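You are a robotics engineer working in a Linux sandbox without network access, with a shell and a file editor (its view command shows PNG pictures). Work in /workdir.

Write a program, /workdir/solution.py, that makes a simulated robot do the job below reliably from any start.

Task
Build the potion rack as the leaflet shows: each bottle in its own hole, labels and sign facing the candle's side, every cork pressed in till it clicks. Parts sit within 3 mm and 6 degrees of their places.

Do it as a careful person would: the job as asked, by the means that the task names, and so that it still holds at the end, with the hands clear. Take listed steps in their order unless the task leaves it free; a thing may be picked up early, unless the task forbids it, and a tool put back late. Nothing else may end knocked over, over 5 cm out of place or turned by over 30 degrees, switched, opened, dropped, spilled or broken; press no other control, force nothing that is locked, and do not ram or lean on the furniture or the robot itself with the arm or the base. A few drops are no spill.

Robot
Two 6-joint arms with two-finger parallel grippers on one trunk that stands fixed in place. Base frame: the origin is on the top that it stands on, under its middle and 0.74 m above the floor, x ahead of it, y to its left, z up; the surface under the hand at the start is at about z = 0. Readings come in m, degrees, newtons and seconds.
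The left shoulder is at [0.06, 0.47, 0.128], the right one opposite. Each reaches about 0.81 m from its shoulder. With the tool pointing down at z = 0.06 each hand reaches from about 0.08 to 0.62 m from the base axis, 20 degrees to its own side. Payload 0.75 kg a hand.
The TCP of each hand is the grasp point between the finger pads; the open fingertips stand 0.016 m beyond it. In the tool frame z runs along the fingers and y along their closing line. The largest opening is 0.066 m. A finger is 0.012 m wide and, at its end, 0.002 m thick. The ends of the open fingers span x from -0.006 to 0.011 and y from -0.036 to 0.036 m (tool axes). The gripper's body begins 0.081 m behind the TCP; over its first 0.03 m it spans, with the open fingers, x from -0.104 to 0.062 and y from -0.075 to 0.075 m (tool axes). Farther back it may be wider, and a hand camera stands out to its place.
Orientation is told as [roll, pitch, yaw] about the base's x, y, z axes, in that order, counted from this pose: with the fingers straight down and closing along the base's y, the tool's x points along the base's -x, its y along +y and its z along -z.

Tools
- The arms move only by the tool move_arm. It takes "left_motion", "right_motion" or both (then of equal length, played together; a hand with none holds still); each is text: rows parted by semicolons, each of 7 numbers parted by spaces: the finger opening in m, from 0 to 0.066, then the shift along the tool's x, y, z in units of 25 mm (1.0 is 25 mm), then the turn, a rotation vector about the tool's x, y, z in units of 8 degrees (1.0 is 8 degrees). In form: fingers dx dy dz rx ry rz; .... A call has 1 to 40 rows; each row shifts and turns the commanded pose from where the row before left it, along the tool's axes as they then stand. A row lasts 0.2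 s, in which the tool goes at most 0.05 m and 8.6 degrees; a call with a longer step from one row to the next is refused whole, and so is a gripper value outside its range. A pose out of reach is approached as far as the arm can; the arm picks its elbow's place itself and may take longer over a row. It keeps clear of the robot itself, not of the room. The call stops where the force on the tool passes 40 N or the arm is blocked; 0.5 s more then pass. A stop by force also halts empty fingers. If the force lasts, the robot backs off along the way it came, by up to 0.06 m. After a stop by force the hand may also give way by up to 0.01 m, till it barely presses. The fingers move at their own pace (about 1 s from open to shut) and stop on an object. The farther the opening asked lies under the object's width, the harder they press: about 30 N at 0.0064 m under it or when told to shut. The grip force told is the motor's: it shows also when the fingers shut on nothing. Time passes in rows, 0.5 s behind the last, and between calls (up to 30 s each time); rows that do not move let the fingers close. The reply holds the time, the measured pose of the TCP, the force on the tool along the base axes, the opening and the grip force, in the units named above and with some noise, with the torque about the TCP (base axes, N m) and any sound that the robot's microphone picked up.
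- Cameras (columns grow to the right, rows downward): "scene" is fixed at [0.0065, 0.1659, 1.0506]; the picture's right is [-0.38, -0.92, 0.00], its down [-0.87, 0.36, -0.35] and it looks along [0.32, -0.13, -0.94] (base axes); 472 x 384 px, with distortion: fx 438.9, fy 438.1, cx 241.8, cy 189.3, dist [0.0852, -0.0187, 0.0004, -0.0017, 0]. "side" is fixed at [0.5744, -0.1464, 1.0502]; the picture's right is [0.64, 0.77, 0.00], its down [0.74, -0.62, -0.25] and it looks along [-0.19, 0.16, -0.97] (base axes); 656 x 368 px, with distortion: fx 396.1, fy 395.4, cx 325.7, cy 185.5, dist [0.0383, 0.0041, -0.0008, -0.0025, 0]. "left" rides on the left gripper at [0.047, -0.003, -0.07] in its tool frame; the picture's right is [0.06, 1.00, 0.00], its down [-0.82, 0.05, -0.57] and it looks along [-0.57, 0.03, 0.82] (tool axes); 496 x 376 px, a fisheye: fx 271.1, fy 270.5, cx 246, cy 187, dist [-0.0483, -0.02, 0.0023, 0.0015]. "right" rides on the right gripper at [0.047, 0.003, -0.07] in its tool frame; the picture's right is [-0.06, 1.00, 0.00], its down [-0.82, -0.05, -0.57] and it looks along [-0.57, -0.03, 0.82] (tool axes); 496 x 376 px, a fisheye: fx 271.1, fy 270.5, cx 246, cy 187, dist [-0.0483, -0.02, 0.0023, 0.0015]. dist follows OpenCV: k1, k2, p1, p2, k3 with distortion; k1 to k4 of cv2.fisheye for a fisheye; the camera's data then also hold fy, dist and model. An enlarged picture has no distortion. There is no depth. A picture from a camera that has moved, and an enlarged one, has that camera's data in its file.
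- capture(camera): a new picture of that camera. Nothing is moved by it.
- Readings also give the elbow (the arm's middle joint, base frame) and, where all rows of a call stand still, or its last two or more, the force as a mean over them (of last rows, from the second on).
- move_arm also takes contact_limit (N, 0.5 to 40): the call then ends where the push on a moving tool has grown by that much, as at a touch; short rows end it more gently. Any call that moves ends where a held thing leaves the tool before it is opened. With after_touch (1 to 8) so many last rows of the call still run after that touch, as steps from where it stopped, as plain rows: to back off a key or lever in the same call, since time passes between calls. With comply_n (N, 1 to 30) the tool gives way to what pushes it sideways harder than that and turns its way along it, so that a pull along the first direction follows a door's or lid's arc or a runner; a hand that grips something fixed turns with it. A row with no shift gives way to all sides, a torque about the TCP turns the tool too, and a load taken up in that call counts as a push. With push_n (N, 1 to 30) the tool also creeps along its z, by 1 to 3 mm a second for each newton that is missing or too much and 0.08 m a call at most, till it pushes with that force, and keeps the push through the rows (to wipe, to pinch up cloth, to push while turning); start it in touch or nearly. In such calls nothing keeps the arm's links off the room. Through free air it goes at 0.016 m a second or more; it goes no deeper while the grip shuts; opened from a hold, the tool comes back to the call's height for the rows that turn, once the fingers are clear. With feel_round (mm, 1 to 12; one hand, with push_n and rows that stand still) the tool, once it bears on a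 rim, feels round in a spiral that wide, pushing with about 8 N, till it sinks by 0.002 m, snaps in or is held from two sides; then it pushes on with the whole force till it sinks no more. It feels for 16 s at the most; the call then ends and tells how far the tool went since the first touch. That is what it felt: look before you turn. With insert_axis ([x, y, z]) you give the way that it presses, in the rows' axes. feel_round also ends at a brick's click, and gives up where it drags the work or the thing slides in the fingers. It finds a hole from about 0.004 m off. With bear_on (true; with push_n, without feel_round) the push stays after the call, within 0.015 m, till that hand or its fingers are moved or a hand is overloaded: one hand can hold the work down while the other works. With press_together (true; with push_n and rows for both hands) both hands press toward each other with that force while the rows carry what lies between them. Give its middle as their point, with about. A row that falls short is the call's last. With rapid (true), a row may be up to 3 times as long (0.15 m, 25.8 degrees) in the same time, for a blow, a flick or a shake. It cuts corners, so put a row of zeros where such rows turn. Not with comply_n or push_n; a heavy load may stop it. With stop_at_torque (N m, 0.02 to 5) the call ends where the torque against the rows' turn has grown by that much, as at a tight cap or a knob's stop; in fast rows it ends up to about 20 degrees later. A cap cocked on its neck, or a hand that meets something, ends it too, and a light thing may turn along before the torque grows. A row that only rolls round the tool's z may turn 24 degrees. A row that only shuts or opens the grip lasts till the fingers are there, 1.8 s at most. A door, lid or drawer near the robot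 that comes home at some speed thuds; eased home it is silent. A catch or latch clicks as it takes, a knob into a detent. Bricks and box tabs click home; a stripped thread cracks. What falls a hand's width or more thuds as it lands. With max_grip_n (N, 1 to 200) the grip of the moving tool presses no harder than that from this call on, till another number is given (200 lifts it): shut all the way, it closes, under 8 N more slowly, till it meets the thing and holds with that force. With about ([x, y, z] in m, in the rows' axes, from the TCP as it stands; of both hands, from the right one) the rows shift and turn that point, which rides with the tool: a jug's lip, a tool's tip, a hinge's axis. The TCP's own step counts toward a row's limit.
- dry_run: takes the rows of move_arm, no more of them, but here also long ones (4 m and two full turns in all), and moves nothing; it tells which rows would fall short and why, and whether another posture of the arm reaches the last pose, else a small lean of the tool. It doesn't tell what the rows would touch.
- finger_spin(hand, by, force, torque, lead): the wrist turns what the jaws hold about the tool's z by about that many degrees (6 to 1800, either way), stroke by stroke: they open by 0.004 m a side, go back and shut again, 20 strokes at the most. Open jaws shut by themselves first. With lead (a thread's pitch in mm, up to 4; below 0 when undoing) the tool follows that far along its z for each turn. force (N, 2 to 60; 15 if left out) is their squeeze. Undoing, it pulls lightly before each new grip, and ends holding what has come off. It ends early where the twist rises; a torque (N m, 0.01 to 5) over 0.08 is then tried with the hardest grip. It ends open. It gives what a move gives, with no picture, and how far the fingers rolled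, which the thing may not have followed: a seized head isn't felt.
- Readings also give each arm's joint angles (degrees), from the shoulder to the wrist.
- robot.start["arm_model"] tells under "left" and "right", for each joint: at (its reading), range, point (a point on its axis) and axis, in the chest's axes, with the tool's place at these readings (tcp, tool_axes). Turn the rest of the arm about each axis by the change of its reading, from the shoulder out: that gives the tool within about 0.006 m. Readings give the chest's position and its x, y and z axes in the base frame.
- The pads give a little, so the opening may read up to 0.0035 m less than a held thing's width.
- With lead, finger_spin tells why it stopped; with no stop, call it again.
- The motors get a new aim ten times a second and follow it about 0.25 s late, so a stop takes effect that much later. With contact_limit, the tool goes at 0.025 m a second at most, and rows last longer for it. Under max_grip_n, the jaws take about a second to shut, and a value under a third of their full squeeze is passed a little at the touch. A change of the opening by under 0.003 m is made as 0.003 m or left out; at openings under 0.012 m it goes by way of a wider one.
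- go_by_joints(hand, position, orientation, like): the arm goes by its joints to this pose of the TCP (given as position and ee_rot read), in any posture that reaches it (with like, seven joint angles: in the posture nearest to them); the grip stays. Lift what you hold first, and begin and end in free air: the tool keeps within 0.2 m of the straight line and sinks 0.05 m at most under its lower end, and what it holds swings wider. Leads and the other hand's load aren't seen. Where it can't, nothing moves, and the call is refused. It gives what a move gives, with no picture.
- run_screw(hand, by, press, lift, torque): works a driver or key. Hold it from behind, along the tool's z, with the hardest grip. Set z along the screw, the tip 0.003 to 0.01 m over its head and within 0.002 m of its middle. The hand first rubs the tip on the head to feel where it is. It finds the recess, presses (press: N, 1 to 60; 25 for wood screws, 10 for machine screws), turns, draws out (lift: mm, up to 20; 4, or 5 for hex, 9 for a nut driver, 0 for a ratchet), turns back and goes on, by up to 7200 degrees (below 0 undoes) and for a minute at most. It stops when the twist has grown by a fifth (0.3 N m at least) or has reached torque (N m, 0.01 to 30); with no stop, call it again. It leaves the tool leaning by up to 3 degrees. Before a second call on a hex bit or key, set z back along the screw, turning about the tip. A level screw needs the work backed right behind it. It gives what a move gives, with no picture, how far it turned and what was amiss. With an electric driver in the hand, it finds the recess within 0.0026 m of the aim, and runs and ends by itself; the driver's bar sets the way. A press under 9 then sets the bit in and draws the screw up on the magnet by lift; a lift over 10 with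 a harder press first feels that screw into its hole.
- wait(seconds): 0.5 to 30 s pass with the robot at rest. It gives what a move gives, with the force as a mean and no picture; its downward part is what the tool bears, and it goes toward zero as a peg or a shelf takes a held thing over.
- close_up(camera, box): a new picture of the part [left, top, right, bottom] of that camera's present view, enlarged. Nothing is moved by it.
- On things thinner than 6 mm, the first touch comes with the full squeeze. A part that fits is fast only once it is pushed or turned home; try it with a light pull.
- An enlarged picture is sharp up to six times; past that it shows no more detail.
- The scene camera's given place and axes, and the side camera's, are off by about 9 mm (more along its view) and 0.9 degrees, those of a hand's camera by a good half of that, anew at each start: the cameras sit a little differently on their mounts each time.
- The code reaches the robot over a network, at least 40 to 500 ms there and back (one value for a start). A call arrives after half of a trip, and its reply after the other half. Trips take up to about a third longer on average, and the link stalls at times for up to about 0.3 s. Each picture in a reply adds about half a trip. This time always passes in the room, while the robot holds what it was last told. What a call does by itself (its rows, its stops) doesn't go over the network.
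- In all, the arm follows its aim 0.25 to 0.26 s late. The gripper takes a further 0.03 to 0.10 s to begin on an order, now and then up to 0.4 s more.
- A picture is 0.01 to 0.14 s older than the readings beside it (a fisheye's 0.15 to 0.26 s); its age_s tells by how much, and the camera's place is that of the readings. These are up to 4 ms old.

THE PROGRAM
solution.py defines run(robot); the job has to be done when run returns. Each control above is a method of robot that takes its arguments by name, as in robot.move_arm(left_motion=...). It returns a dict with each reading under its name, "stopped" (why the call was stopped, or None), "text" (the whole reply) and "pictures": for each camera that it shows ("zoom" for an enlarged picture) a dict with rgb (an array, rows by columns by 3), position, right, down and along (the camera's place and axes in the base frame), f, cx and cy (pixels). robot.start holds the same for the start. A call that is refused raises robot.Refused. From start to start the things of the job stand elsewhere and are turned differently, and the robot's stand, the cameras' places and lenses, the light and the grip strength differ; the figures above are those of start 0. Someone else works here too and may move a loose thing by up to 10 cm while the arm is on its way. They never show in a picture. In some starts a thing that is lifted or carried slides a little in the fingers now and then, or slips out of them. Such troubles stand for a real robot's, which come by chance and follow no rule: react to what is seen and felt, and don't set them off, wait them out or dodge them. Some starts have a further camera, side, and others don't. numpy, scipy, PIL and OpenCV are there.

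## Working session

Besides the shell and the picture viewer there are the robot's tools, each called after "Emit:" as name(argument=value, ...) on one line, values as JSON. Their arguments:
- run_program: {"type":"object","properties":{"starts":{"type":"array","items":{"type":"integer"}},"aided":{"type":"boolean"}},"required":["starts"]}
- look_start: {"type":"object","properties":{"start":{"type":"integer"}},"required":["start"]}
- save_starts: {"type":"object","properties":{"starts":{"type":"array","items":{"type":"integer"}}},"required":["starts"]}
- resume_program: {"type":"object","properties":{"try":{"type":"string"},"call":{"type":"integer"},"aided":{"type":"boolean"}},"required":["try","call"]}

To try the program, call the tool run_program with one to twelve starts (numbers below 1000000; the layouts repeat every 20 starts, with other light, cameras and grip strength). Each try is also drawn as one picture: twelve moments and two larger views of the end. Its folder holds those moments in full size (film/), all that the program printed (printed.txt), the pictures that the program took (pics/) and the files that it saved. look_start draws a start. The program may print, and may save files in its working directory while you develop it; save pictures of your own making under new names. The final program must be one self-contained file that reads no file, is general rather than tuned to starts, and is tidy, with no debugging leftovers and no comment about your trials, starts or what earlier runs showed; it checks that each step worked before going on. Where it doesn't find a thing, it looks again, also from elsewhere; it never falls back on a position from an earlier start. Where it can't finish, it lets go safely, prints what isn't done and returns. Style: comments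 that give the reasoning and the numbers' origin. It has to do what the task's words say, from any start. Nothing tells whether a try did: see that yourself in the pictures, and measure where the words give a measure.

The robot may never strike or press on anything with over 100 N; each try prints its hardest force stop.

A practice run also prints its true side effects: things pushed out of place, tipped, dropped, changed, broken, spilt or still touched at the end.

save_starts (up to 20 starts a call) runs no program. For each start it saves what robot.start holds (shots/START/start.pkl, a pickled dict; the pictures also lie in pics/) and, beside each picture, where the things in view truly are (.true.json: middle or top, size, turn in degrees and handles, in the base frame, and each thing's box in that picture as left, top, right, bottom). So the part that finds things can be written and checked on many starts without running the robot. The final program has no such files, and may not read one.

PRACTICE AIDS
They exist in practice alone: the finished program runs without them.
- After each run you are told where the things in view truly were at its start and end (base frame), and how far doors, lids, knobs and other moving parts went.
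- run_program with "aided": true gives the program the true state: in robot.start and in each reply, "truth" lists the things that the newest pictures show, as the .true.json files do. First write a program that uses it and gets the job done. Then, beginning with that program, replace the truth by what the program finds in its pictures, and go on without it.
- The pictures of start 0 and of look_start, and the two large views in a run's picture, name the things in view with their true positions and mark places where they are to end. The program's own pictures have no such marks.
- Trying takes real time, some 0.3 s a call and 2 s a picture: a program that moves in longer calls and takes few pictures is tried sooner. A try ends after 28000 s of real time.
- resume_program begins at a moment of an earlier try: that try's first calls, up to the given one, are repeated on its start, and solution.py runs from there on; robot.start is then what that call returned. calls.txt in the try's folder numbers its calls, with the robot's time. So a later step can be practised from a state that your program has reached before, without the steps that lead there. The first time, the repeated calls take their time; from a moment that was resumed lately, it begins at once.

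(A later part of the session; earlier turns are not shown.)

```bash
cd /workdir && cat src/10_math.py src/20_shapes.py src/30_parts.py
```

```text
import collections
import copy
import functools
import itertools
import math

import cv2
import numpy as np
from scipy.spatial import ConvexHull
from scipy.spatial.transform import Rotation

MM = 0.001
EX, EY, EZ = np.eye(3)
DOWN = np.diag([-1.0, 1.0, -1.0])       # the tool's axes at roll = pitch = yaw = 0


# ------------------------------------------------------------------ poses (4 x 4 matrices)

def rot(axes, *degrees):
    """Turns about the named axes, each as the turns before have left it."""
    R = np.eye(3)
    for axis, angle in zip(axes, degrees):
        c, s = math.cos(math.radians(angle)), math.sin(math.radians(angle))
        R = R @ (((1, 0, 0), (0, c, -s), (0, s, c)) if axis == "x" else
                 ((c, 0, s), (0, 1, 0), (-s, 0, c)) if axis == "y" else ((c, -s, 0), (s, c, 0), (0, 0, 1)))
    return R


def turn(vector):
    return cv2.Rodrigues(np.array(vector, float))[0]


def rotvec(R):
    return Rotation.from_matrix(R).as_rotvec()


def unit(v):
    return v / np.maximum(np.linalg.norm(v, axis=-1, keepdims=True), 1e-12)


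def pose(R=np.eye(3), p=(0, 0, 0)):
    T = np.eye(4)
    T[:3, :3], T[:3, 3] = R, p
    return T


def shift(x=0.0, y=0.0, z=0.0):
    return pose(p=(x, y, z))


def inv(T):
    return pose(T[:3, :3].T, -T[:3, :3].T @ T[:3, 3])


def apply(T, points):
    return np.asarray(points, float) @ T[:3, :3].T + T[:3, 3]


def nudge(T, d):
    """T turned by d[:3] about its own origin and shifted by d[3:], both in the outer frame's axes."""
    return pose(turn(d[:3]) @ T[:3, :3], T[:3, 3] + d[3:])


def gap(A, B):
    """The d with nudge(B, d) == A."""
    return np.r_[rotvec(A[:3, :3] @ B[:3, :3].T), A[:3, 3] - B[:3, 3]]


def blend(A, B, t):
    return nudge(A, gap(B, A) * t)


def skew(v):
    return np.array([[0, -v[2], v[1]], [v[2], 0, -v[0]], [-v[1], v[0], 0]])


def spread(degrees, mm):
    """A pose covariance from standard deviations: one or three for the turn, one or three for the shift."""
    return np.diag(np.r_[np.radians(degrees) * np.ones(3), np.multiply(mm, MM) * np.ones(3)] ** 2)


def about(cov, pivot, T):
    """A covariance given at the origin and in the axes of the pose pivot, as that of a thing at T fixed to it."""
    A = np.eye(6)
    A[3:, :3] = -skew(T[:3, 3] - pivot[:3, 3])
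    A = A @ np.kron(np.eye(2), pivot[:3, :3])
    return A @ cov @ A.T


def tilt_of(T):
    """Degrees between a pose's z and the vertical."""
    return np.degrees(np.arccos(np.clip(T[2, 2], -1, 1)))


def raised(T, height):
    return shift(z=height) @ T


def degrees_between(A, B):
    return np.degrees(np.linalg.norm(gap(A, B)[:3]))


def distance_between(A, B):
    return np.linalg.norm(A[:3, 3] - B[:3, 3])


def line(A, B, step, degrees):
    """Poses from just after A up to B, no farther apart than that."""
    count = max(1, math.ceil(max(distance_between(A, B) / step, degrees_between(A, B) / degrees)))
    return [blend(A, B, (i + 1) / count) for i in range(count)]

# ------------------------------------------------------------------ shapes

TONES = (None, "red", "green", "blue", "purple", "orange", "slate", "black")


class Shape:
    """A part as the cameras see it: its edges, each with the normals of its two faces, and convex solids that
    hide what lies behind them. It is built in mm and kept in m."""

    def __init__(self, tone=None):
        self.tone = tone                # the colour expected just inside the edges that are added next
        self.rows, self.solids, self.corners = [], [], []

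    def edge(self, a, b, n1, n2, smooth=False):
        """Long edges are kept in pieces, so that those outside a picture can be left out."""
        stops = np.linspace(a, b, 2 + int(np.linalg.norm(np.subtract(b, a)) / 47)) * MM
        self.rows += [np.r_[p, q, n1, n2, smooth, TONES.index(self.tone)] for p, q in zip(stops, stops[1:])]

    def add(self, other, T=np.eye(4)):
        """Take in a finished shape at a pose."""
        E, R = other.edges, T[:3, :3].T
        self.rows += list(np.c_[apply(T, E[:, :3]), apply(T, E[:, 3:6]), E[:, 6:9] @ R, E[:, 9:12] @ R, E[:, 12:]])
        self.solids += [planes @ inv(T) for planes in other.solids]
        self.corners += [apply(T, points) for points in other.corners]
        return self

    def solid(self, points):
        points = np.array(points, float) * MM
        self.solids.append(np.unique(ConvexHull(points).equations.round(6), axis=0))
        self.corners.append(points)
        return self

    def pebble(self, points):
        """A convex solid with rounded edges, so that only its silhouette shows."""
        hull = ConvexHull(points)
        for corners, neighbours, plane in zip(hull.simplices, hull.neighbors, hull.equations):
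            for k, other in enumerate(hull.equations[neighbours]):
                if tuple(other.round(6)) > tuple(plane.round(6)):
                    self.edge(*hull.points[np.delete(corners, k)], plane[:3], other[:3], smooth=True)
        return self.solid(points)

    def loft(self, low, high, smooth=False, rims=(True, True)):
        """The wall between two outlines that run anticlockwise seen from the high side (clockwise for a hole)."""
        low, high = np.array(low, float), np.array(high, float)
        low2, high2 = np.roll(low, -1, 0), np.roll(high, -1, 0)
        normals = unit(np.cross(low2 - low + high2 - high, high - low + high2 - low2))
        axis = unit(np.cross(low, low2).sum(0) + np.cross(high, high2).sum(0))
        axis *= np.sign(axis @ (high - low).mean(0))
        for i, n in enumerate(normals):
            self.edge(low[i], high[i], normals[i - 1], n, smooth)
            if rims[0]:
                self.edge(low[i], low2[i], n, -axis)
            if rims[1]:
                self.edge(high[i], high2[i], n, axis)
        return self

    def plate(self, outline, z0, z1, axes=np.eye(3), solid=True, **options):
        """An outline drawn out from z0 to z1; the rows of axes are the directions of its x, y and z."""
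        low, high = (np.c_[outline, np.full(len(outline), z)] @ axes for z in (z0, z1))
        if solid:
            self.solid(np.r_[low, high])
        return self.loft(low, high, **options)

    def face(self, outline, z):
        """The outline of an upward face, whatever lies beyond it."""
        for a, b in zip(outline, np.roll(outline, -1, 0)):
            outward = unit(np.array([b[1] - a[1], a[0] - b[0], 0]))
            self.edge(np.r_[a, z], np.r_[b, z], EZ, unit(0.05 * outward - EZ))
        return self

    def lathe(self, r0, z0, r1, z1, **options):
        low, high = np.c_[circle(r0), np.full(32, z0)], np.c_[circle(r1), np.full(32, z1)]
        return self.solid(np.r_[low[::2], high[::2]]).loft(low, high, smooth=True, **options)

    def done(self):
        self.edges = np.array(self.rows).reshape(-1, 14)
        self.points = np.concatenate(self.corners)
        self.middle = (self.points.min(0) + self.points.max(0)) / 2
        self.radius = np.linalg.norm(self.points - self.middle, axis=1).max()
        return self

    def hides(self, eye, points, margin):
        """Which of the points lie behind a solid grown by margin; eye and points are in the shape's frame."""
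        hidden = np.zeros(len(points), bool)
        for planes in self.solids:
            outside = planes[:, :3] @ eye + planes[:, 3] - margin
            rate = (points - eye) @ planes[:, :3].T
            at = -outside / np.where(np.abs(rate) < 1e-12, 1e-12, rate)
            enter = np.where(rate < 0, at, 0).max(1)
            hidden |= enter < np.where(rate >= 0, at, 1).min(1).clip(max=1)
        return hidden

    def distance(self, points):
        """How far each point lies outside the shape (a little less than that off its corners)."""
        return np.min([(points @ planes[:, :3].T + planes[:, 3]).max(1) for planes in self.solids], axis=0)


def circle(r, x=0.0, y=0.0):
    a = np.arange(32) * np.pi / 16
    return np.c_[x + r * np.cos(a), y + r * np.sin(a)]


def rect(half_x, half_y, x=0.0, y=0.0):
    return np.array([(-1, -1), (1, -1), (1, 1), (-1, 1)]) * (half_x, half_y) + (x, y)


def mirrored(half):
    """An anticlockwise outline from its right half, given from the bottom up."""
    half = np.array(half, float)
    return np.r_[half, half[::-1] * (-1, 1)]


# ------------------------------------------------------------------ the kit (mm, measured in enlarged pictures)
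# Every part's frame is that of its place in the finished rack: z up, x away from the candle's side, the origin in
# the middle of the underside. The plinth's and the board's origins lie in their top faces.

def block(half_x, half_y, z0, z1, x=0.0, y=0.0):
    return np.concatenate([np.c_[rect(half_x, half_y, x, y), [z] * 4] for z in (z0, z1)])


def plinth_shape():
    s = Shape("slate").solid(block(42, 118, -13, 0))
    for outline in (rect(42, 118), rect(18.2, 3.2, 12, 97)[::-1], rect(18.2, 3.2, 12, -97)[::-1],
                    circle(8.3, -29, -62)[::-1]):
        s.face(outline, 0)
    return s.done()


def shelf_shape():
    s = Shape("orange").plate(rect(27, 108), 0, 4, solid=False)
    holes = [(3.4, -97)] + [(15.5, y) for y in (-69, -23, 23, 69)] + [(3.4, 97)]
    for half, y in holes:
        s.plate(rect(15.5, half, 0, y)[::-1], 0, 4, solid=False)
    sides = [-108] + [y + k * half for half, y in holes for k in (-1, 1)] + [108]
    for a, b in zip(sides[::2], sides[1::2]):
        s.solid(block(16, (b - a) / 2, 0, 4, 0, (a + b) / 2))
    for x in (-21.25, 21.25):
        s.solid(block(5.75, 108, 0, 4, x))
    return s.done()


def upright_plate(tone, half, pieces, thickness, axes):
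    """A flat part on edge, from the right half of its outline and the stretches of that which span convex pieces."""
    s, half = Shape(tone), np.array(half, float)
    s.plate(mirrored(half), -thickness / 2, thickness / 2, axes, solid=False)
    for piece in pieces:
        outline = mirrored(half[piece])
        s.solid(np.concatenate([np.c_[outline, [k * thickness / 2] * len(outline)] @ axes for k in (-1, 1)]))
    return s.done()


def end_shape():
    half = [(16.3, 0), (18, 1.7), (18, 9), (27, 9), (27, 27), (15.3, 27), (10.4, 117), (6.4, 123), (2.4, 118),
            (2.4, 107)]
    return upright_plate("black", half, ([0, 1, 2], [3, 4], [5, 6, 7]), 6, np.array([EX, EZ, -EY]))


def sign_shape():
    half = [(91.7, 0), (93.5, 2.5), (93.5, 6), (100.5, 6), (100.5, 2.5), (102.3, 0), (108, 0), (108, 24), (41, 38)]
    return upright_plate("purple", half, ([0, 2], [2, 6, 7, 8]), 4, np.array([EY, EZ, EX]))


def bottle_shape():
    body = np.r_[block(14.9, 13.7, 1.2, 52.4), block(13.7, 14.9, 1.2, 52.4), block(13.7, 13.7, 0, 53.6)]
    s = Shape().pebble(body).lathe(11.3, 53.6, 8.8, 57, rims=(False, False)).lathe(8.8, 57, 8.8, 63.4, rims=(False, False))
    return s.lathe(10, 63.4, 10, 66).face(circle(6.1)[::-1], 66).done()


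def cork_shape():
    return Shape().lathe(6.2, 0.4, 6.2, 8.1, rims=(True, False)).lathe(9.45, 8.1, 9.45, 18.6).done()


def candle_shape():
    s = Shape().lathe(8, 0.2, 8, 43.3)
    return s.lathe(0.8, 43.3, 3.3, 49.3, rims=(False, False)).lathe(3.3, 49.3, 0.4, 60, rims=(False, False)).done()


def board_shape():
    return Shape().solid(block(165, 330, -8, 0)).face(rect(165, 330), 0).done()


# A finger's sections as (z, x from, x to, y from, y to) in the tool frame, y counted from half the opening.
FINGER = ((-81, -22, 22, 3, 24), (-48, -29, 29, 5, 24), (-20, -15.25, 14.8, 3.6, 18), (16, -2.2, 7.8, 0, 1.7))


def finger_sections(opening):
    return [[np.c_[rect((x1 - x0) / 2, (y1 - y0) / 2, (x0 + x1) / 2, side * ((y0 + y1) / 2 + opening / MM / 2)), [z] * 4]
             for z, x0, x1, y0, y1 in FINGER] for side in (1, -1)]


def fingers_shape(opening):
    s = Shape("black").solid(block(30, 75, -102, -81))         # the rail
    for base, root, middle, tip in finger_sections(opening):
        s.solid(np.r_[base, root, middle]).solid(np.r_[middle, tip]).loft(middle, tip, rims=(False, True))
    return s.done()


PLINTH, SHELF, END, SIGN, BOARD = plinth_shape(), shelf_shape(), end_shape(), sign_shape(), board_shape()
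BOTTLE, CORK, CANDLE = bottle_shape(), cork_shape(), candle_shape()
COLOURS = ("green", "purple", "red", "blue")
BOARD_TOP, PLINTH_TOP = 8 * MM, 21 * MM
BOARD_RGB = np.array([150.0, 100.0, 60.0])
# Where the kit is laid out on its board, from the middle of the plinth's top.
BOARD_AT, SHELF_AT, SIGN_AT = shift(0.02, 0, -0.013), shift(-0.098, 0, -0.005), shift(0.135, 0, -0.013)
END_AT = {side: shift(0.125, 0.29 * side, -0.013) for side in (1, -1)}
```

```bash
cd /workdir && cat src/50_arm.py
```

```text
# ------------------------------------------------------------------ the arms

CHEST = np.array([0, 0, 0.128])
UPPER_ARM, FOREARM, HAND = 0.3059, 0.3, 0.1997      # link lengths out of robot.start["arm_model"]
LINK = np.array([[0, 0, 1.0], [0, 1, 0], [-1, 0, 0]])
# Joints as used here: bearing, upper arm's rise, elbow's bend, forearm's roll, wrist's bend, hand's roll. The
# limits are the left arm's. They keep some degrees inside the arm's own, off the trunk (which the arm meets at a
# bearing of -77), and off the straight elbow and wrist, where control is lost.
LOWEST = np.array([-74, 14, 24, -150, 14, -168])
HIGHEST = np.array([120, 150, 155, 150, 120, 168])
ELBOW_ROOM = 0.07       # an elbow 0.1 m outside its shoulder would touch the wall beside the table
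# How far the readings may be off (degrees, mm): joint zeros, sag under the links' weight, the stand, the camera.
ERROR_SIZES = np.r_[[2.0] * 6, [1.0] * 7, 0.5, 0.5, 1.5, 10, 10, 4, [0.6] * 3, 5, 5, 7]
# By how many degrees each joint trails its command when it falls and when it rises; refined as the arm moves.
TRAIL = np.array([[-0.12, 0.1, -0.5, -0.15, -0.2, -0.2], [0.12, 1.8, 0.05, 0.15, 0.2, 0.2]])


class Failure(Exception):
    """A step did not work; whoever catches this looks again and tries anew, or gives up."""


def must(stopped):
    if stopped:
        raise Failure(stopped)


def camera_pose(picture):
    return pose(np.array([picture["right"], picture["down"], picture["along"]]).T, picture["position"])


class Arm:
    """One arm. The robot is told poses as its motors read them; all other poses here are true ones, got from the
    readings by way of a model of their errors."""

    def __init__(self, robot, side):
        self.robot, self.side, self.sign = robot, side, 1 if side == "left" else -1
        self.shoulder = CHEST + robot.start["arm_model"][side]["point"][1]
        self.lens = robot.start["pictures"][side]
        self.errors, self.white = np.zeros(len(ERROR_SIZES)), np.ones(3)
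        self.note(robot.start)
        self.aim, self.grip, self.trail = self.read, self.opening, TRAIL.copy()
        self.given_mount = inv(self.read) @ camera_pose(self.lens)
        self.home = pose(DOWN, (0.28, 0.37 * self.sign, 0.24))
        self.held = self.grasp = self.hold = None       # the part in the fingers, how it was taken, its pose there
        self.witnessing = None          # while this camera watches the other hand: from this arm's frame to that one's

    def note(self, reply):
        self.reply = reply
        self.read = pose(rot("zyx", *reply[self.side + "_ee_rot"][::-1]) @ DOWN, reply[self.side + "_position"])
        self.q = self.backward(self.read)
        self.opening, self.force = reply[self.side + "_opening"], np.array(reply[self.side + "_contact_force"])

    def forward(self, q):
        elbow, wrist = self.joints_at(q)
        R = rot("zyxyx", q[0], q[2] - q[1], *q[3:]) @ LINK
        return pose(R, wrist + HAND * R[:, 2])

    def joints_at(self, q):
        elbow = self.shoulder + UPPER_ARM * rot("zy", q[0], -q[1])[:, 0]
        return elbow, elbow + FOREARM * rot("zy", q[0], q[2] - q[1])[:, 0]

    def backward(self, T):
        """The joint readings for a pose, or for a stack of poses."""
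        (x, y, z), tool = (T[..., :3, 3] - HAND * T[..., :3, 2] - self.shoulder).T, T[..., :3, :3].T
        cosine = (x * x + y * y + z * z - UPPER_ARM ** 2 - FOREARM ** 2) / (2 * UPPER_ARM * FOREARM)
        bearing, bend = np.arctan2(y, x), np.arccos(np.clip(cosine, -1, 1))
        rise = np.arctan2(z, np.hypot(x, y)) + np.arctan2(FOREARM * np.sin(bend), UPPER_ARM + FOREARM * np.cos(bend))
        c, s = np.cos(bearing), np.sin(bearing)
        out, side = c * tool[:, 0] + s * tool[:, 1], c * tool[:, 1] - s * tool[:, 0]
        c, s = np.cos(bend - rise), np.sin(bend - rise)
        along, up = c * out - s * tool[:, 2], s * out + c * tool[:, 2]      # the tool's axes in the forearm's
        return np.degrees([bearing, rise, bend, np.arctan2(side[2], -up[2]), np.arccos(np.clip(along[2], -1, 1)),
                           np.arctan2(along[1], -along[0])]).T

    def strain(self, T, leeway=0.0):
        """A cost that grows as joints near their limits, and is infinite past them by that share of their margins."""
        q = self.backward(T) * (self.sign, 1, 1, 1, 1, 1)
        outward = UPPER_ARM * np.cos(np.radians(q[..., 1:2])) * np.sin(np.radians(q[..., :1]))
        spare = np.concatenate([np.minimum(q - LOWEST, HIGHEST - q) / (6, 20, 20, 20, 20, 20),
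                                (ELBOW_ROOM - outward) / 0.03], -1)
        return np.where(spare.min(-1) > -leeway, np.sum(ramp(spare, 1, 0) ** 2, -1) + 2 * ramp(q[..., 2], 70, 24) ** 2, math.inf)

    def model(self, q, errors=None):
        """The tool's true pose at these joint readings. Each joint sags by the levers of the weights beyond it."""
        e = self.errors if errors is None else errors
        along, across = (self.forward(q)[:3, 2] @ rot("z", q[0]))[:2]
        upper, fore = np.cos(np.radians([q[1], q[1] - q[2]]))
        sag = [0, e[6] * upper + e[7] * fore + e[8] * along, e[9] * fore + e[10] * along, e[11] * across, e[12] * along, 0]
        R = turn(np.radians(e[13:16]))
        return pose(R, self.shoulder - R @ self.shoulder + e[16:19] * MM) @ self.forward(q + e[:6] + sag)

    def mount(self, errors=None):
        e = self.errors if errors is None else errors
        return nudge(self.given_mount, np.r_[np.radians(e[19:22]), e[22:] * MM])

    def to_read(self, T):
        """What the robot reads when its tool truly is at T."""
        R = T
        for _ in range(3):
            R = T @ inv(self.model(self.backward(R))) @ R
        return R

    @property
    def T(self):
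        return self.model(self.q)

    def play(self, aims, grip=None, **options):
        """Take the commanded pose through these, a row each. Tells why the robot stopped, if it did."""
        self.grip = float(np.clip(self.grip if grip is None else grip, 0, 0.066))
        rows = []
        for B in aims:
            for T in line(self.aim, B, 0.045, 8):
                step = inv(self.aim) @ T
                numbers = self.grip, *step[:3, 3] / 0.025, *np.degrees(rotvec(step[:3, :3])) / 8
                rows.append(" ".join(f"{x:.5f}" for x in numbers))
                self.aim = T
        for i in range(0, len(rows), 40):
            self.note(self.robot.move_arm(**{self.side + "_motion": "; ".join(rows[i:i + 40])}, **options))
            if self.reply["stopped"]:
                self.aim = self.read
                return self.reply["stopped"]
            if "out of reach" in self.reply["text"] or "measured one" in self.reply["text"]:
                self.sync()
                return "out of reach"
        return None

    def sync(self):
        """Make the commanded pose a known one: this is the only call that takes an absolute pose."""
        angles = Rotation.from_matrix(self.read[:3, :3] @ DOWN).as_euler("xyz", degrees=True)
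        self.aim = self.read
        self.note(self.robot.go_by_joints(hand=self.side, position=self.read[:3, 3].tolist(), orientation=angles.tolist()))

    def drive(self, path, free=True, **options):
        """Take the joints through these readings. Friction lets each trail its command, so the command leads by
        that much, in the direction in which the joint is going."""
        last, lead, aims = self.q, self.backward(self.aim) - self.q, []
        run = np.zeros(6)
        for i, q in enumerate(path):
            ahead = path[min(i + 2, len(path) - 1)] - last
            lead = np.where(np.abs(ahead) < 0.06, lead, np.where(ahead > 0, self.trail[1], self.trail[0]))
            run = np.where(run * (q - last) < 0, 0, run) + q - last
            aims.append(self.forward(q + lead))
            last = q
        stopped = self.play(aims + aims[-1:], **options)
        lag = self.backward(self.aim) - self.q
        if not stopped and free:
            self.trail += 0.3 * np.array([run < -1, run > 1]) * np.clip(lag - self.trail, -0.8, 0.8)
        return stopped

    def joints_for(self, T):
        return self.backward(self.to_read(T))

    def move(self, T, step=0.01, **options):
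        """Go straight to a true pose."""
        return self.drive([self.joints_for(P) for P in line(self.T, T, step, 5)], **options)

    def follow(self, legs):
        """Go along lists of true poses, with a still row after each so that the corners aren't cut."""
        return self.drive([self.joints_for(T) for leg in legs for T in leg + leg[-1:] * (len(leg) > 1)])

    def joint_steps(self, point, target):
        """By how much the three big joints must turn to bring a point of the tool frame to a target."""
        steps = np.zeros(3)
        for _ in range(2):
            q = self.q + np.r_[steps, 0, 0, 0]
            at = apply(self.model(q), point)
            J = np.array([apply(self.model(q + d), point) - at for d in 0.1 * np.eye(6)[:3]]).T / 0.1
            steps += np.linalg.solve(J, target - at)
        return steps, J

    def pressing(self):
        """How far the command lies beyond the tool, past what friction explains. Each mm is about a newton."""
        lag = self.backward(self.aim) - self.q
        return distance_between(self.forward(self.q + lag - lag.clip(*self.trail)), self.forward(self.q))

    def steer(self, point, target, within, height):
        """Bring a point of the tool frame to a target, within tolerances sideways and in height. Only the big
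        joints are used, since those of the wrist stick and then jump by 2 mm."""
        for self.count in range(16):
            error = target - apply(self.T, point)
            if math.hypot(*error[:2]) < within and abs(error[2]) < height:
                return True
            if self.pressing() > 0.008:
                break
            steps, J = self.joint_steps(point, target)
            if abs(steps[1]) * np.linalg.norm(J[:, 1]) < height:     # the shoulder has the most slack: spare it
                steps = np.insert(np.linalg.lstsq(J[:, ::2] * [[1], [1], [0.2]], error * (1, 1, 0.2))[0], 1, 0)
            steps = np.r_[steps * (np.abs(steps) * np.linalg.norm(J, axis=0) > 0.5 * within), 0, 0, 0]
            aim, way = self.backward(self.aim), np.sign(steps)
            slack = np.maximum(way * (self.q + np.where(way > 0, self.trail[1], self.trail[0]) - aim), 0)
            if self.play([self.forward(aim + 0.7 * steps + 0.5 * way * slack)]):
                break
        return False

    def push_joints(self, steps, rows=1, share=0.5):
        """Turn joints by small steps, and by a share of the slack if they aren't yet pulling that way."""
        aim, way = self.backward(self.aim), np.sign(steps)
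        aim += share * way * np.maximum(way * (self.q + np.where(way > 0, self.trail[1], self.trail[0]) - aim), 0)
        return self.play([self.forward(aim + np.multiply(steps, (i + 1) / rows)) for i in range(rows)])

    def line_up(self, point, target, within, above):
        for self.count in range(24):
            steps, J = self.joint_steps(point, target)
            lever = np.linalg.norm(J, axis=0)
            steps[1] += above / lever[1]
            off = np.abs(steps) * np.linalg.norm(np.cross(J.T, J[:, 1] / lever[1]), axis=1) > within
            off[1] = steps[1] * lever[1] < -1.5 * MM or steps[1] * lever[1] > 0.7 * above
            if not off.any():
                return True
            self.push_joints(np.r_[0.7 * steps * off, 0, 0, 0])
        return False

    def fingers(self, opening):
        self.play([self.aim] * 3, opening)

    def grips(self, width):
        """Whether something that wide is between the shut fingers; the pads give by 1 to 2 mm."""
        return abs(self.opening - width + 1.2 * MM) < min(3 * MM, 0.45 * width)

    def box_for(self, low, high):
        """The box in the fisheye picture whose corners, once undistorted, span from low to high (as tangents)."""
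        lens = self.lens
        K, dist = np.array([[lens["f"], 0, lens["cx"]], [0, lens["fy"], lens["cy"]], [0, 0, 1.0]]), np.array(lens["dist"], float)
        asked, size = np.array([low, high]), np.array(lens["rgb"].shape[1::-1])
        for _ in range(6):
            box = cv2.fisheye.distortPoints(asked[None], K, dist)[0].clip([[0, 0], [30, 30]], [size - 30, size])
            got = cv2.fisheye.undistortPoints(np.array([list(itertools.product(*box.T))]), K, dist)[0]
            asked += 0.5 * np.clip([low - got.min(0), high - got.max(0)], -0.3, 0.3)
        return np.r_[box[0], np.maximum(box[1], box[0] + 30)]

    def look(self, points=None, margin=0.0):
        """An enlarged picture of these points with a margin (m) round them, or of all that lies before the fingers."""
        self.note(self.robot.wait(seconds=0.5))         # the joints creep, so the readings must be fresh
        box = np.array([75, 0, 420, 200])
        if points is not None:
            local = apply(inv(self.T @ self.mount()), np.reshape(points, (-1, 3)))
            depth = np.maximum(local[:, 2:], 0.03)
            low, high = (((local[:, :2] + k * margin) / depth).clip((-1.3, -0.85), (1.3, 0.85)) for k in (-1, 1))
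            box = self.box_for(low.min(0), high.max(0))
        picture = self.robot.close_up(camera=self.side, box=[int(x) for x in box])["pictures"]["zoom"]
        # The picture's axes are told more finely than the tool's, but its place has another bias than the tool's.
        self.q = self.backward(pose((camera_pose(picture) @ inv(self.given_mount))[:3, :3], self.read[:3, 3]))
        # The shapes are good to 0.2 mm, which is to stay within a pixel.
        scale = 1.0 if points is None else min(1.0, 5000 * np.median(depth) / picture["f"])
        view = View(picture, self.T @ self.mount(), self.white, scale)
        view.side, view.q, view.opening, view.mount = self.side, self.q, self.opening, self.mount()
        return view

    def eye_on(self, point, R, distance, off=12):
        """The tool pose, turned as R, at which the camera has a point so many degrees off the tool's direction."""
        return pose(R, point - R @ (rot("y", -off)[:, 2] * distance + self.mount()[:3, 3]))
```

```bash
cd /workdir && cat src/40_vision.py src/55_calibrate.py
```

```text
# ------------------------------------------------------------------ fitting shapes to pictures

OPPONENT = np.array([[1 / 3, 1 / 3, 1 / 3], [1, -1, 0], [0.5, 0.5, -1]], np.float32)


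def ramp(x, zero, one):
    return np.clip((x - zero) / (one - zero), 0, 1)


def tone_map(rgb, name):
    """Colours are told by u = log(red / green) and v = log(blue / green), which shading leaves alone. With the
    board balanced to BOARD_RGB, wood of any shade lies near u + 0.3 v = 0.2, v < -0.25."""
    log = np.log(rgb + 4)
    u, v, light = log[..., 0] - log[..., 1], log[..., 2] - log[..., 1], rgb.mean(-1)
    return {
        "red": lambda: ramp(u + 0.5 * v, 0.36, 0.52) * ramp(v, 0.1, -0.05) * ramp(u, 0.55, 0.7),
        "green": lambda: ramp(u + 0.3 * v, 0.0, -0.14) * ramp(v, -0.2, -0.35),
        "blue": lambda: ramp(v - u, -0.2, 0.0) * ramp(u, 0.2, 0.1) * ramp(light, 25, 35),
        "purple": lambda: ramp(v + 0.5 * u, 0.16, 0.32) * ramp(v, -0.15, -0.03) * ramp(u, 0.25, 0.35),
        "orange": lambda: ramp(u + 0.3 * v, 0.29, 0.38) * ramp(v, -0.4, -0.55) * ramp(u + 0.5 * v, 0.6, 0.45),
        "flame": lambda: ramp(v, -0.8, -1.0) * ramp(u, 0.8, 0.65) * ramp(u, 0.25, 0.35) * ramp(light, 35, 50),
        "tan": lambda: ramp(np.abs(u + 0.3 * v - 0.17), 0.2, 0.13) * ramp(v, -0.28, -0.38),
        "slate": lambda: ramp(v, -0.3, -0.15) * ramp(light, 18, 32) * ramp(np.abs(u - 0.28), 0.25, 0.15),
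        "black": lambda: ramp(rgb[..., 0], 90, 55),
    }[name]().astype(np.float32)


class View:
    """An enlarged (so undistorted) picture, and the pose of its camera in the frame that the fits are made in."""

    def __init__(self, picture, T, white=(1, 1, 1), scale=1.0):
        self.picture, self.white, self.scale = picture, white, scale
        rgb = cv2.resize(picture["rgb"].astype(np.float32), None, fx=scale, fy=scale, interpolation=cv2.INTER_AREA)
        self.f, self.centre = picture["f"] * scale, np.array([picture["cx"], picture["cy"]]) * scale - 0.5
        self.rgb = rgb / np.float32(white)
        self.size = np.array(self.rgb.shape[1::-1])
        self.colour = cv2.GaussianBlur(self.rgb, (0, 0), 0.6) @ OPPONENT.T
        self.T, self.tones = T, {}

    def reduced(self, scale):
        return self if scale == 1 else View(self.picture, self.T, self.white, self.scale * scale)

    def widened(self):
        """The same camera with a picture three times as wide, for geometry only."""
        wide = copy.copy(self)
        wide.size, wide.centre = 3 * self.size, self.centre + self.size
        return wide

    def project(self, points):
        local = apply(inv(self.T), points)
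        return local[..., :2] / np.maximum(local[..., 2:], 1e-3) * self.f + self.centre

    def depth(self, point):
        return (point - self.T[:3, 3]) @ self.T[:3, 2]

    def ray(self, pixel):
        pixel = np.asarray(pixel, float)
        return np.concatenate([(pixel - self.centre) / self.f, np.ones(pixel.shape[:-1] + (1,))], -1) @ self.T[:3, :3].T

    def at_height(self, pixel, z):
        ray = self.ray(pixel)
        return self.T[:3, 3] + ray * (z - self.T[2, 3]) / ray[..., 2:]

    def inside(self, pixels, border=0):
        return np.all((pixels >= border) & (pixels <= self.size - 1 - border), axis=-1)

    def tone(self, name):
        """How well each pixel has that colour, from 0 to 1."""
        if name not in self.tones:
            self.tones[name] = tone_map(cv2.GaussianBlur(self.rgb, (0, 0), 1.0), name)
        return self.tones[name]


def sample(image, pixels):
    pixels = np.asarray(pixels, np.float32)
    flat = pixels.reshape(len(pixels), -1, 2)
    values = cv2.remap(image, flat[..., 0], flat[..., 1], cv2.INTER_LINEAR, borderMode=cv2.BORDER_REPLICATE)
    return values.reshape(pixels.shape[:-1] + image.shape[2:])


def unseen(view, points, others, margin=1.5 * MM):
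    """Which points lie behind one of the others, a list of (shape, pose)."""
    hidden = np.zeros(len(points), bool)
    eye, rays = view.T[:3, 3], unit(points - view.T[:3, 3])
    for shape, T in others:
        to_middle = apply(T, shape.middle) - eye
        near = np.linalg.norm(np.cross(rays, to_middle), axis=1) < shape.radius + 2 * margin
        if near.any():
            hidden[near] |= shape.hides(apply(inv(T), eye), apply(inv(T), points[near]), margin)
    return hidden


class Outline:
    """Points along those edges of a shape that a view shows."""

    def __init__(self, view, shape, T, others=(), count=260):
        E = shape.edges
        eye = apply(inv(T), view.T[:3, 3])
        # A face that is seen almost edge on only mirrors what lies behind it.
        front1, front2 = (np.sum(unit(eye - E[:, :3]) * E[:, k:k + 3], 1) > 0.04 for k in (6, 9))
        a, b = view.project(apply(T, E[:, :3])), view.project(apply(T, E[:, 3:6]))
        ahead = np.minimum(view.depth(apply(T, E[:, :3])), view.depth(apply(T, E[:, 3:6]))) > 0.01
        framed = np.all((np.maximum(a, b) > 0) & (np.minimum(a, b) < view.size), axis=1)
        shown = ahead & framed & ((front1 != front2) | (front1 & (E[:, 12] == 0)))
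        length = np.where(shown, np.linalg.norm(b - a, axis=1), 0)
        ends = np.cumsum(length)
        pitch = np.clip(ends[-1] / count, 3.0, 9.0)
        along = np.arange(2.0, ends[-1], pitch)
        i = np.searchsorted(ends, along)
        t = 1 - (ends[i] - along) / length[i]
        local = E[i, :3] + t[:, None] * (E[i, 3:6] - E[i, :3])
        lifted = local + 0.3 * MM * unit(E[i, 6:9] + E[i, 9:12])
        pixels = view.project(apply(T, local))
        keep = view.inside(pixels, 3) & ~shape.hides(eye, lifted, -0.05 * MM)
        keep[keep] = ~unseen(view, apply(T, lifted[keep]), others)
        alike = [other for other in others if shape.tone and other[0].tone == shape.tone]    # no edge shows against these
        keep[keep] = ~unseen(view, apply(T, eye + 9 * (local[keep] - eye)), alike)
        i, self.local, self.pixels = i[keep], local[keep], pixels[keep]
        normal = unit(b - a)[i][:, ::-1] * (1, -1)
        outward = view.project(apply(T, lifted[keep])) - self.pixels
        self.normal = normal * np.where(np.sum(normal * outward, 1) < 0, -1, 1)[:, None]
        self.rim = (front1 != front2)[i]                       # on the silhouette, as against a crease
        self.brink = np.sum(E[i, 6:9] * E[i, 9:12], 1) < -0.99  # of a face, with its own shaded wall perhaps beyond
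        self.length = pitch * np.sum(view.depth(apply(T, self.local[self.rim]))) / view.f
        self.tones = E[i, 13].astype(int)
        self.view, self.shape, self.index, self.t = view, shape, i, t[keep]

    def __len__(self):
        return len(self.local)

    def slopes(self, T):
        """How far each point moves along its normal, in pixels, for a nudge of the pose."""
        points = apply(T, self.local)
        local = apply(inv(self.view.T), points)
        z = local[:, 2:]
        across = np.c_[self.normal, -np.sum(self.normal * local[:, :2], 1, keepdims=True) / z] * self.view.f / z
        across = across @ self.view.T[:3, :3].T
        return np.c_[np.cross(points - T[:3, 3], across), across]

    def evidence(self, reach):
        """For each point and each whole-pixel offset along its normal, how much it looks like that edge (0 to 1),
        and the offset refined to a part of a pixel. Averaging along the edge mutes stripes and dots."""
        steps = np.arange(-reach - 2, reach + 3)
        line = self.pixels[:, None] + steps[:, None] * self.normal[:, None]
        tangent = self.normal[:, None, ::-1] * (1, -1)
        profile = sum(sample(self.view.colour, line + k * tangent) for k in (-2.5, -1.2, 0, 1.2, 2.5)) / 5
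        step = np.linalg.norm(profile[:, 2:] - profile[:, :-2], axis=2)
        before, peak, after = step[:, :-2], step[:, 1:-1], step[:, 2:]
        contrast = peak / (profile[:, 2:-2, 0] + 25)
        score = contrast ** 2 / (contrast ** 2 + 0.06 ** 2) * (peak >= before) * (peak > after)
        darker = ramp(profile[:, 4:, 0] / (profile[:, :-4, 0] + 1), 0.8, 0.6)
        for tone in set(self.tones) - {0}:
            own = self.tones == tone
            inner, outer = (sample(self.view.tone(TONES[tone]), line[own, 2:-2] + k * self.normal[own, None])
                            for k in (-2.5, 2.5))
            ends = np.maximum(1 - 0.85 * outer, darker[own] * self.brink[own, None])
            if TONES[tone] == "black":          # shade looks black too, but less so
                ends = 0.4 + 0.6 * ramp((profile[own, 4:, 0] + 3) / (profile[own, :-4, 0] + 3), 1.05, 1.3)
                ends *= 1 - 0.35 * outer
            score[own] *= np.where(self.rim[own, None], inner * ends, 0.5 * np.minimum(inner, outer))
        fine = 0.5 * (after - before) / np.maximum(2 * peak - before - after, 1e-6)
        return score * self.view.inside(line[:, 2:-2], 1), steps[2:-2] + fine.clip(-0.5, 0.5)

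    def slide(self, reach):
        """The shift in the picture, within reach pixels, at which the edges are best met, and how well."""
        score = self.evidence(int(reach * 1.42) + 2)[0].astype(np.float32)
        score = cv2.GaussianBlur(cv2.dilate(score, np.ones((1, 3))), (7, 1), 1.2)
        grid = np.arange(-reach, reach + 1, 1 + reach // 30)
        shifts = np.stack(np.meshgrid(grid, grid), -1).reshape(-1, 2)
        columns = np.rint(self.normal @ shifts.T).astype(int) + score.shape[1] // 2
        total = np.take_along_axis(score, columns, 1).mean(0) * (1 - 0.1 * np.sum(shifts ** 2, 1) / reach ** 2)
        return shifts[total.argmax()], total.max()


class Fit:
    """A shape's pose from the edges in some views. info is what the pictures alone tell about it (an inverse
    covariance), support the share of the silhouette that was found where the pose puts it, and score the same
    weighed by how clearly and how closely."""

    def __init__(self, shape, guess, cov, views, others=(), start=None, widest=5.0):
        self.T, self.info, self.pull = (guess if start is None else start), np.zeros((6, 6)), np.zeros(6)
        self.support, self.score, self.count, self.cov, self.shape = 0.0, 0.0, 0, cov, shape
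        prior = np.linalg.inv(cov)
        for width in np.geomspace(widest, 1, 1 + round(2.5 * math.log(widest))):
            self.outlines = [o for o in (Outline(v, shape, self.T, others) for v in views) if len(o) >= 8]
            if not self.outlines:
                self.support = self.score = 0.0
                return
            J, offset, weight = (np.concatenate(x) for x in zip(*(self.match(o, width) for o in self.outlines)))
            off, d = gap(self.T, guess), np.zeros(6)
            for _ in range(4):
                # Neighbouring points err together, so each counts as if it were good to 1.5 pixels only.
                w = weight / (1 + ((offset - J @ d) / (0.6 * width)) ** 2) / 1.5 ** 2
                self.info = J.T @ (J * w[:, None])
                d = np.linalg.solve(self.info + prior, J.T @ (w * offset) - prior @ off)
            self.T, left = nudge(self.T, d), offset - J @ d
            self.pull, self.cov = J.T @ (w * left), np.linalg.inv(self.info + prior)
            rim = np.concatenate([o.rim for o in self.outlines])
            self.found = (weight > 0.2) & (np.abs(left) < 1.5)
            self.count, self.support = int(self.found.sum()), self.found[rim].sum() / max(rim.sum(), 12)
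            self.score = np.sum((np.sqrt(weight) * np.exp(-left ** 2 / 3))[rim]) / max(rim.sum(), 12)

    def match(self, outline, width):
        score, offset = outline.evidence(int(2.5 * width) + 1)
        best = np.argmax(score * np.exp(-0.5 * (offset / (1.5 * width)) ** 2), 1)
        rows = np.arange(len(best))
        return outline.slopes(self.T), offset[rows, best], score[rows, best]


def locate(shape, guess, cov, views, others=(), starts=None, keep=3):
    """Fit a shape whose pose is known only roughly: first slide each starting pose over the first picture and
    along the line of sight, as far as cov allows, then refine the most promising ones."""
    view, slid = views[0], []
    for T in starts or [guess]:
        outline = Outline(view, shape, T, others, 160)
        if len(outline) < 8:
            continue
        J, middle = outline.slopes(T), apply(T, outline.local.mean(0))
        reach = int(np.clip(2.5 * np.sqrt(np.percentile(np.sum(J[:, 3:] @ cov[3:, 3:] * J[:, 3:], 1), 80)), 6, 110))
        ray = unit(middle - view.T[:3, 3])
        deep = 2 * math.sqrt(ray @ cov[3:, 3:] @ ray)
        steps = min(3, int(deep * np.percentile(np.abs(J[:, 3:] @ ray), 80) / 4))      # of about 4 pixels
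        for k in range(-steps, steps + 1):
            moved = shift(*ray * deep * k / (steps + 0.3)) @ T
            pixels, score = (Outline(view, shape, moved, others, 160) or outline).slide(reach)
            slid.append((score, shift(*view.T[:3, :2] @ pixels * view.depth(middle) / view.f) @ moved, T))
    slid.sort(key=lambda s: -s[0])
    best = None
    for start, T, widest in [(start, T, 4) for _, start, T in slid[:keep]] + [(guess, guess, 5), (guess, guess, 16)]:
        fit = Fit(shape, T, cov, views, others, start, widest)
        best = fit if best is None or fit.score > best.score else best
        if best.support > 0.95:
            break
    return best

# ------------------------------------------------------------------ finding the readings' errors

def fingers_in(view):
    """The fingers as they hide things in this view."""
    return fingers_shape(view.opening), view.T @ inv(view.mount)


class Calibration:
    """Fits both arms' error models, and the kit's x, y and yaw, to sightings of the fingers and of the kit."""

    def __init__(self, arms, rough):
        self.arms, self.rough, self.sightings = arms, rough, []
        self.sizes = np.r_[ERROR_SIZES, ERROR_SIZES, 25, 25, 4]
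        self.x, self.cov = np.zeros(len(self.sizes)), np.diag(self.sizes ** 2)

    def plinth(self, x):
        return nudge(self.rough, np.r_[0, 0, math.radians(x[-1]), x[-3:-1] * MM, 0])

    def own(self, arm):
        return np.arange(len(ERROR_SIZES)) + len(ERROR_SIZES) * self.arms.index(arm)

    def expected(self, arm, q, x):
        """The kit's pose in the camera's frame or, with no joint readings given, that of the fingers."""
        errors = x[self.own(arm)]
        return inv(arm.mount(errors)) @ (np.eye(4) if q is None else inv(arm.model(q, errors)) @ self.plinth(x))

    def slopes(self, arm, q, eye):
        """How the thing seems to move, in front of a camera at eye, when each unknown grows by one."""
        J, now = np.zeros((6, len(self.x))), eye @ self.expected(arm, q, self.x)
        for i in [*self.own(arm), -3, -2, -1]:
            J[:, i] = gap(eye @ self.expected(arm, q, self.x + 0.01 * np.eye(len(self.x))[i]), now) / 0.01
        return J

    def sight(self, arm, view, shape, q, others=(), start=None, least=0.7):
        """Look for the kit or the fingers in a view, and keep the sighting if it is a clear one."""
        T, J = view.T @ self.expected(arm, q, self.x), self.slopes(arm, q, view.T)
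        noise = about(spread(0.06, 0.2), view.T, T)
        fit = locate(shape, T, 3 * (J @ self.cov @ J.T + noise), [view], others, None if start is None else [start])
        snap(fit, 'cal')
        print('   cal', arm.side, q is None, round(fit.support, 2), fit.count, fmt(gap(fit.T, T)))
        if fit.support < least or fit.count < 40:
            return False
        soften = np.linalg.inv(np.eye(6) + fit.info @ noise)
        self.sightings.append((arm, q, view.T, fit.T, soften @ fit.info, soften @ fit.pull))
        self.solve()
        return True

    def solve(self):
        for _ in range(2):
            A = np.diag(self.sizes ** -2.0)
            b = -A @ self.x
            for arm, q, eye, seen, info, pull in self.sightings:
                off = gap(eye @ self.expected(arm, q, self.x), seen)
                J, weight = self.slopes(arm, q, eye), 1 / math.sqrt(1 + off @ info @ off / 30)
                A += weight * J.T @ info @ J
                b += weight * J.T @ (pull - info @ off)
            self.cov = np.linalg.inv(A)
            self.x = self.x + self.cov @ b
        for arm in self.arms:
            arm.errors = self.x[self.own(arm)]
```

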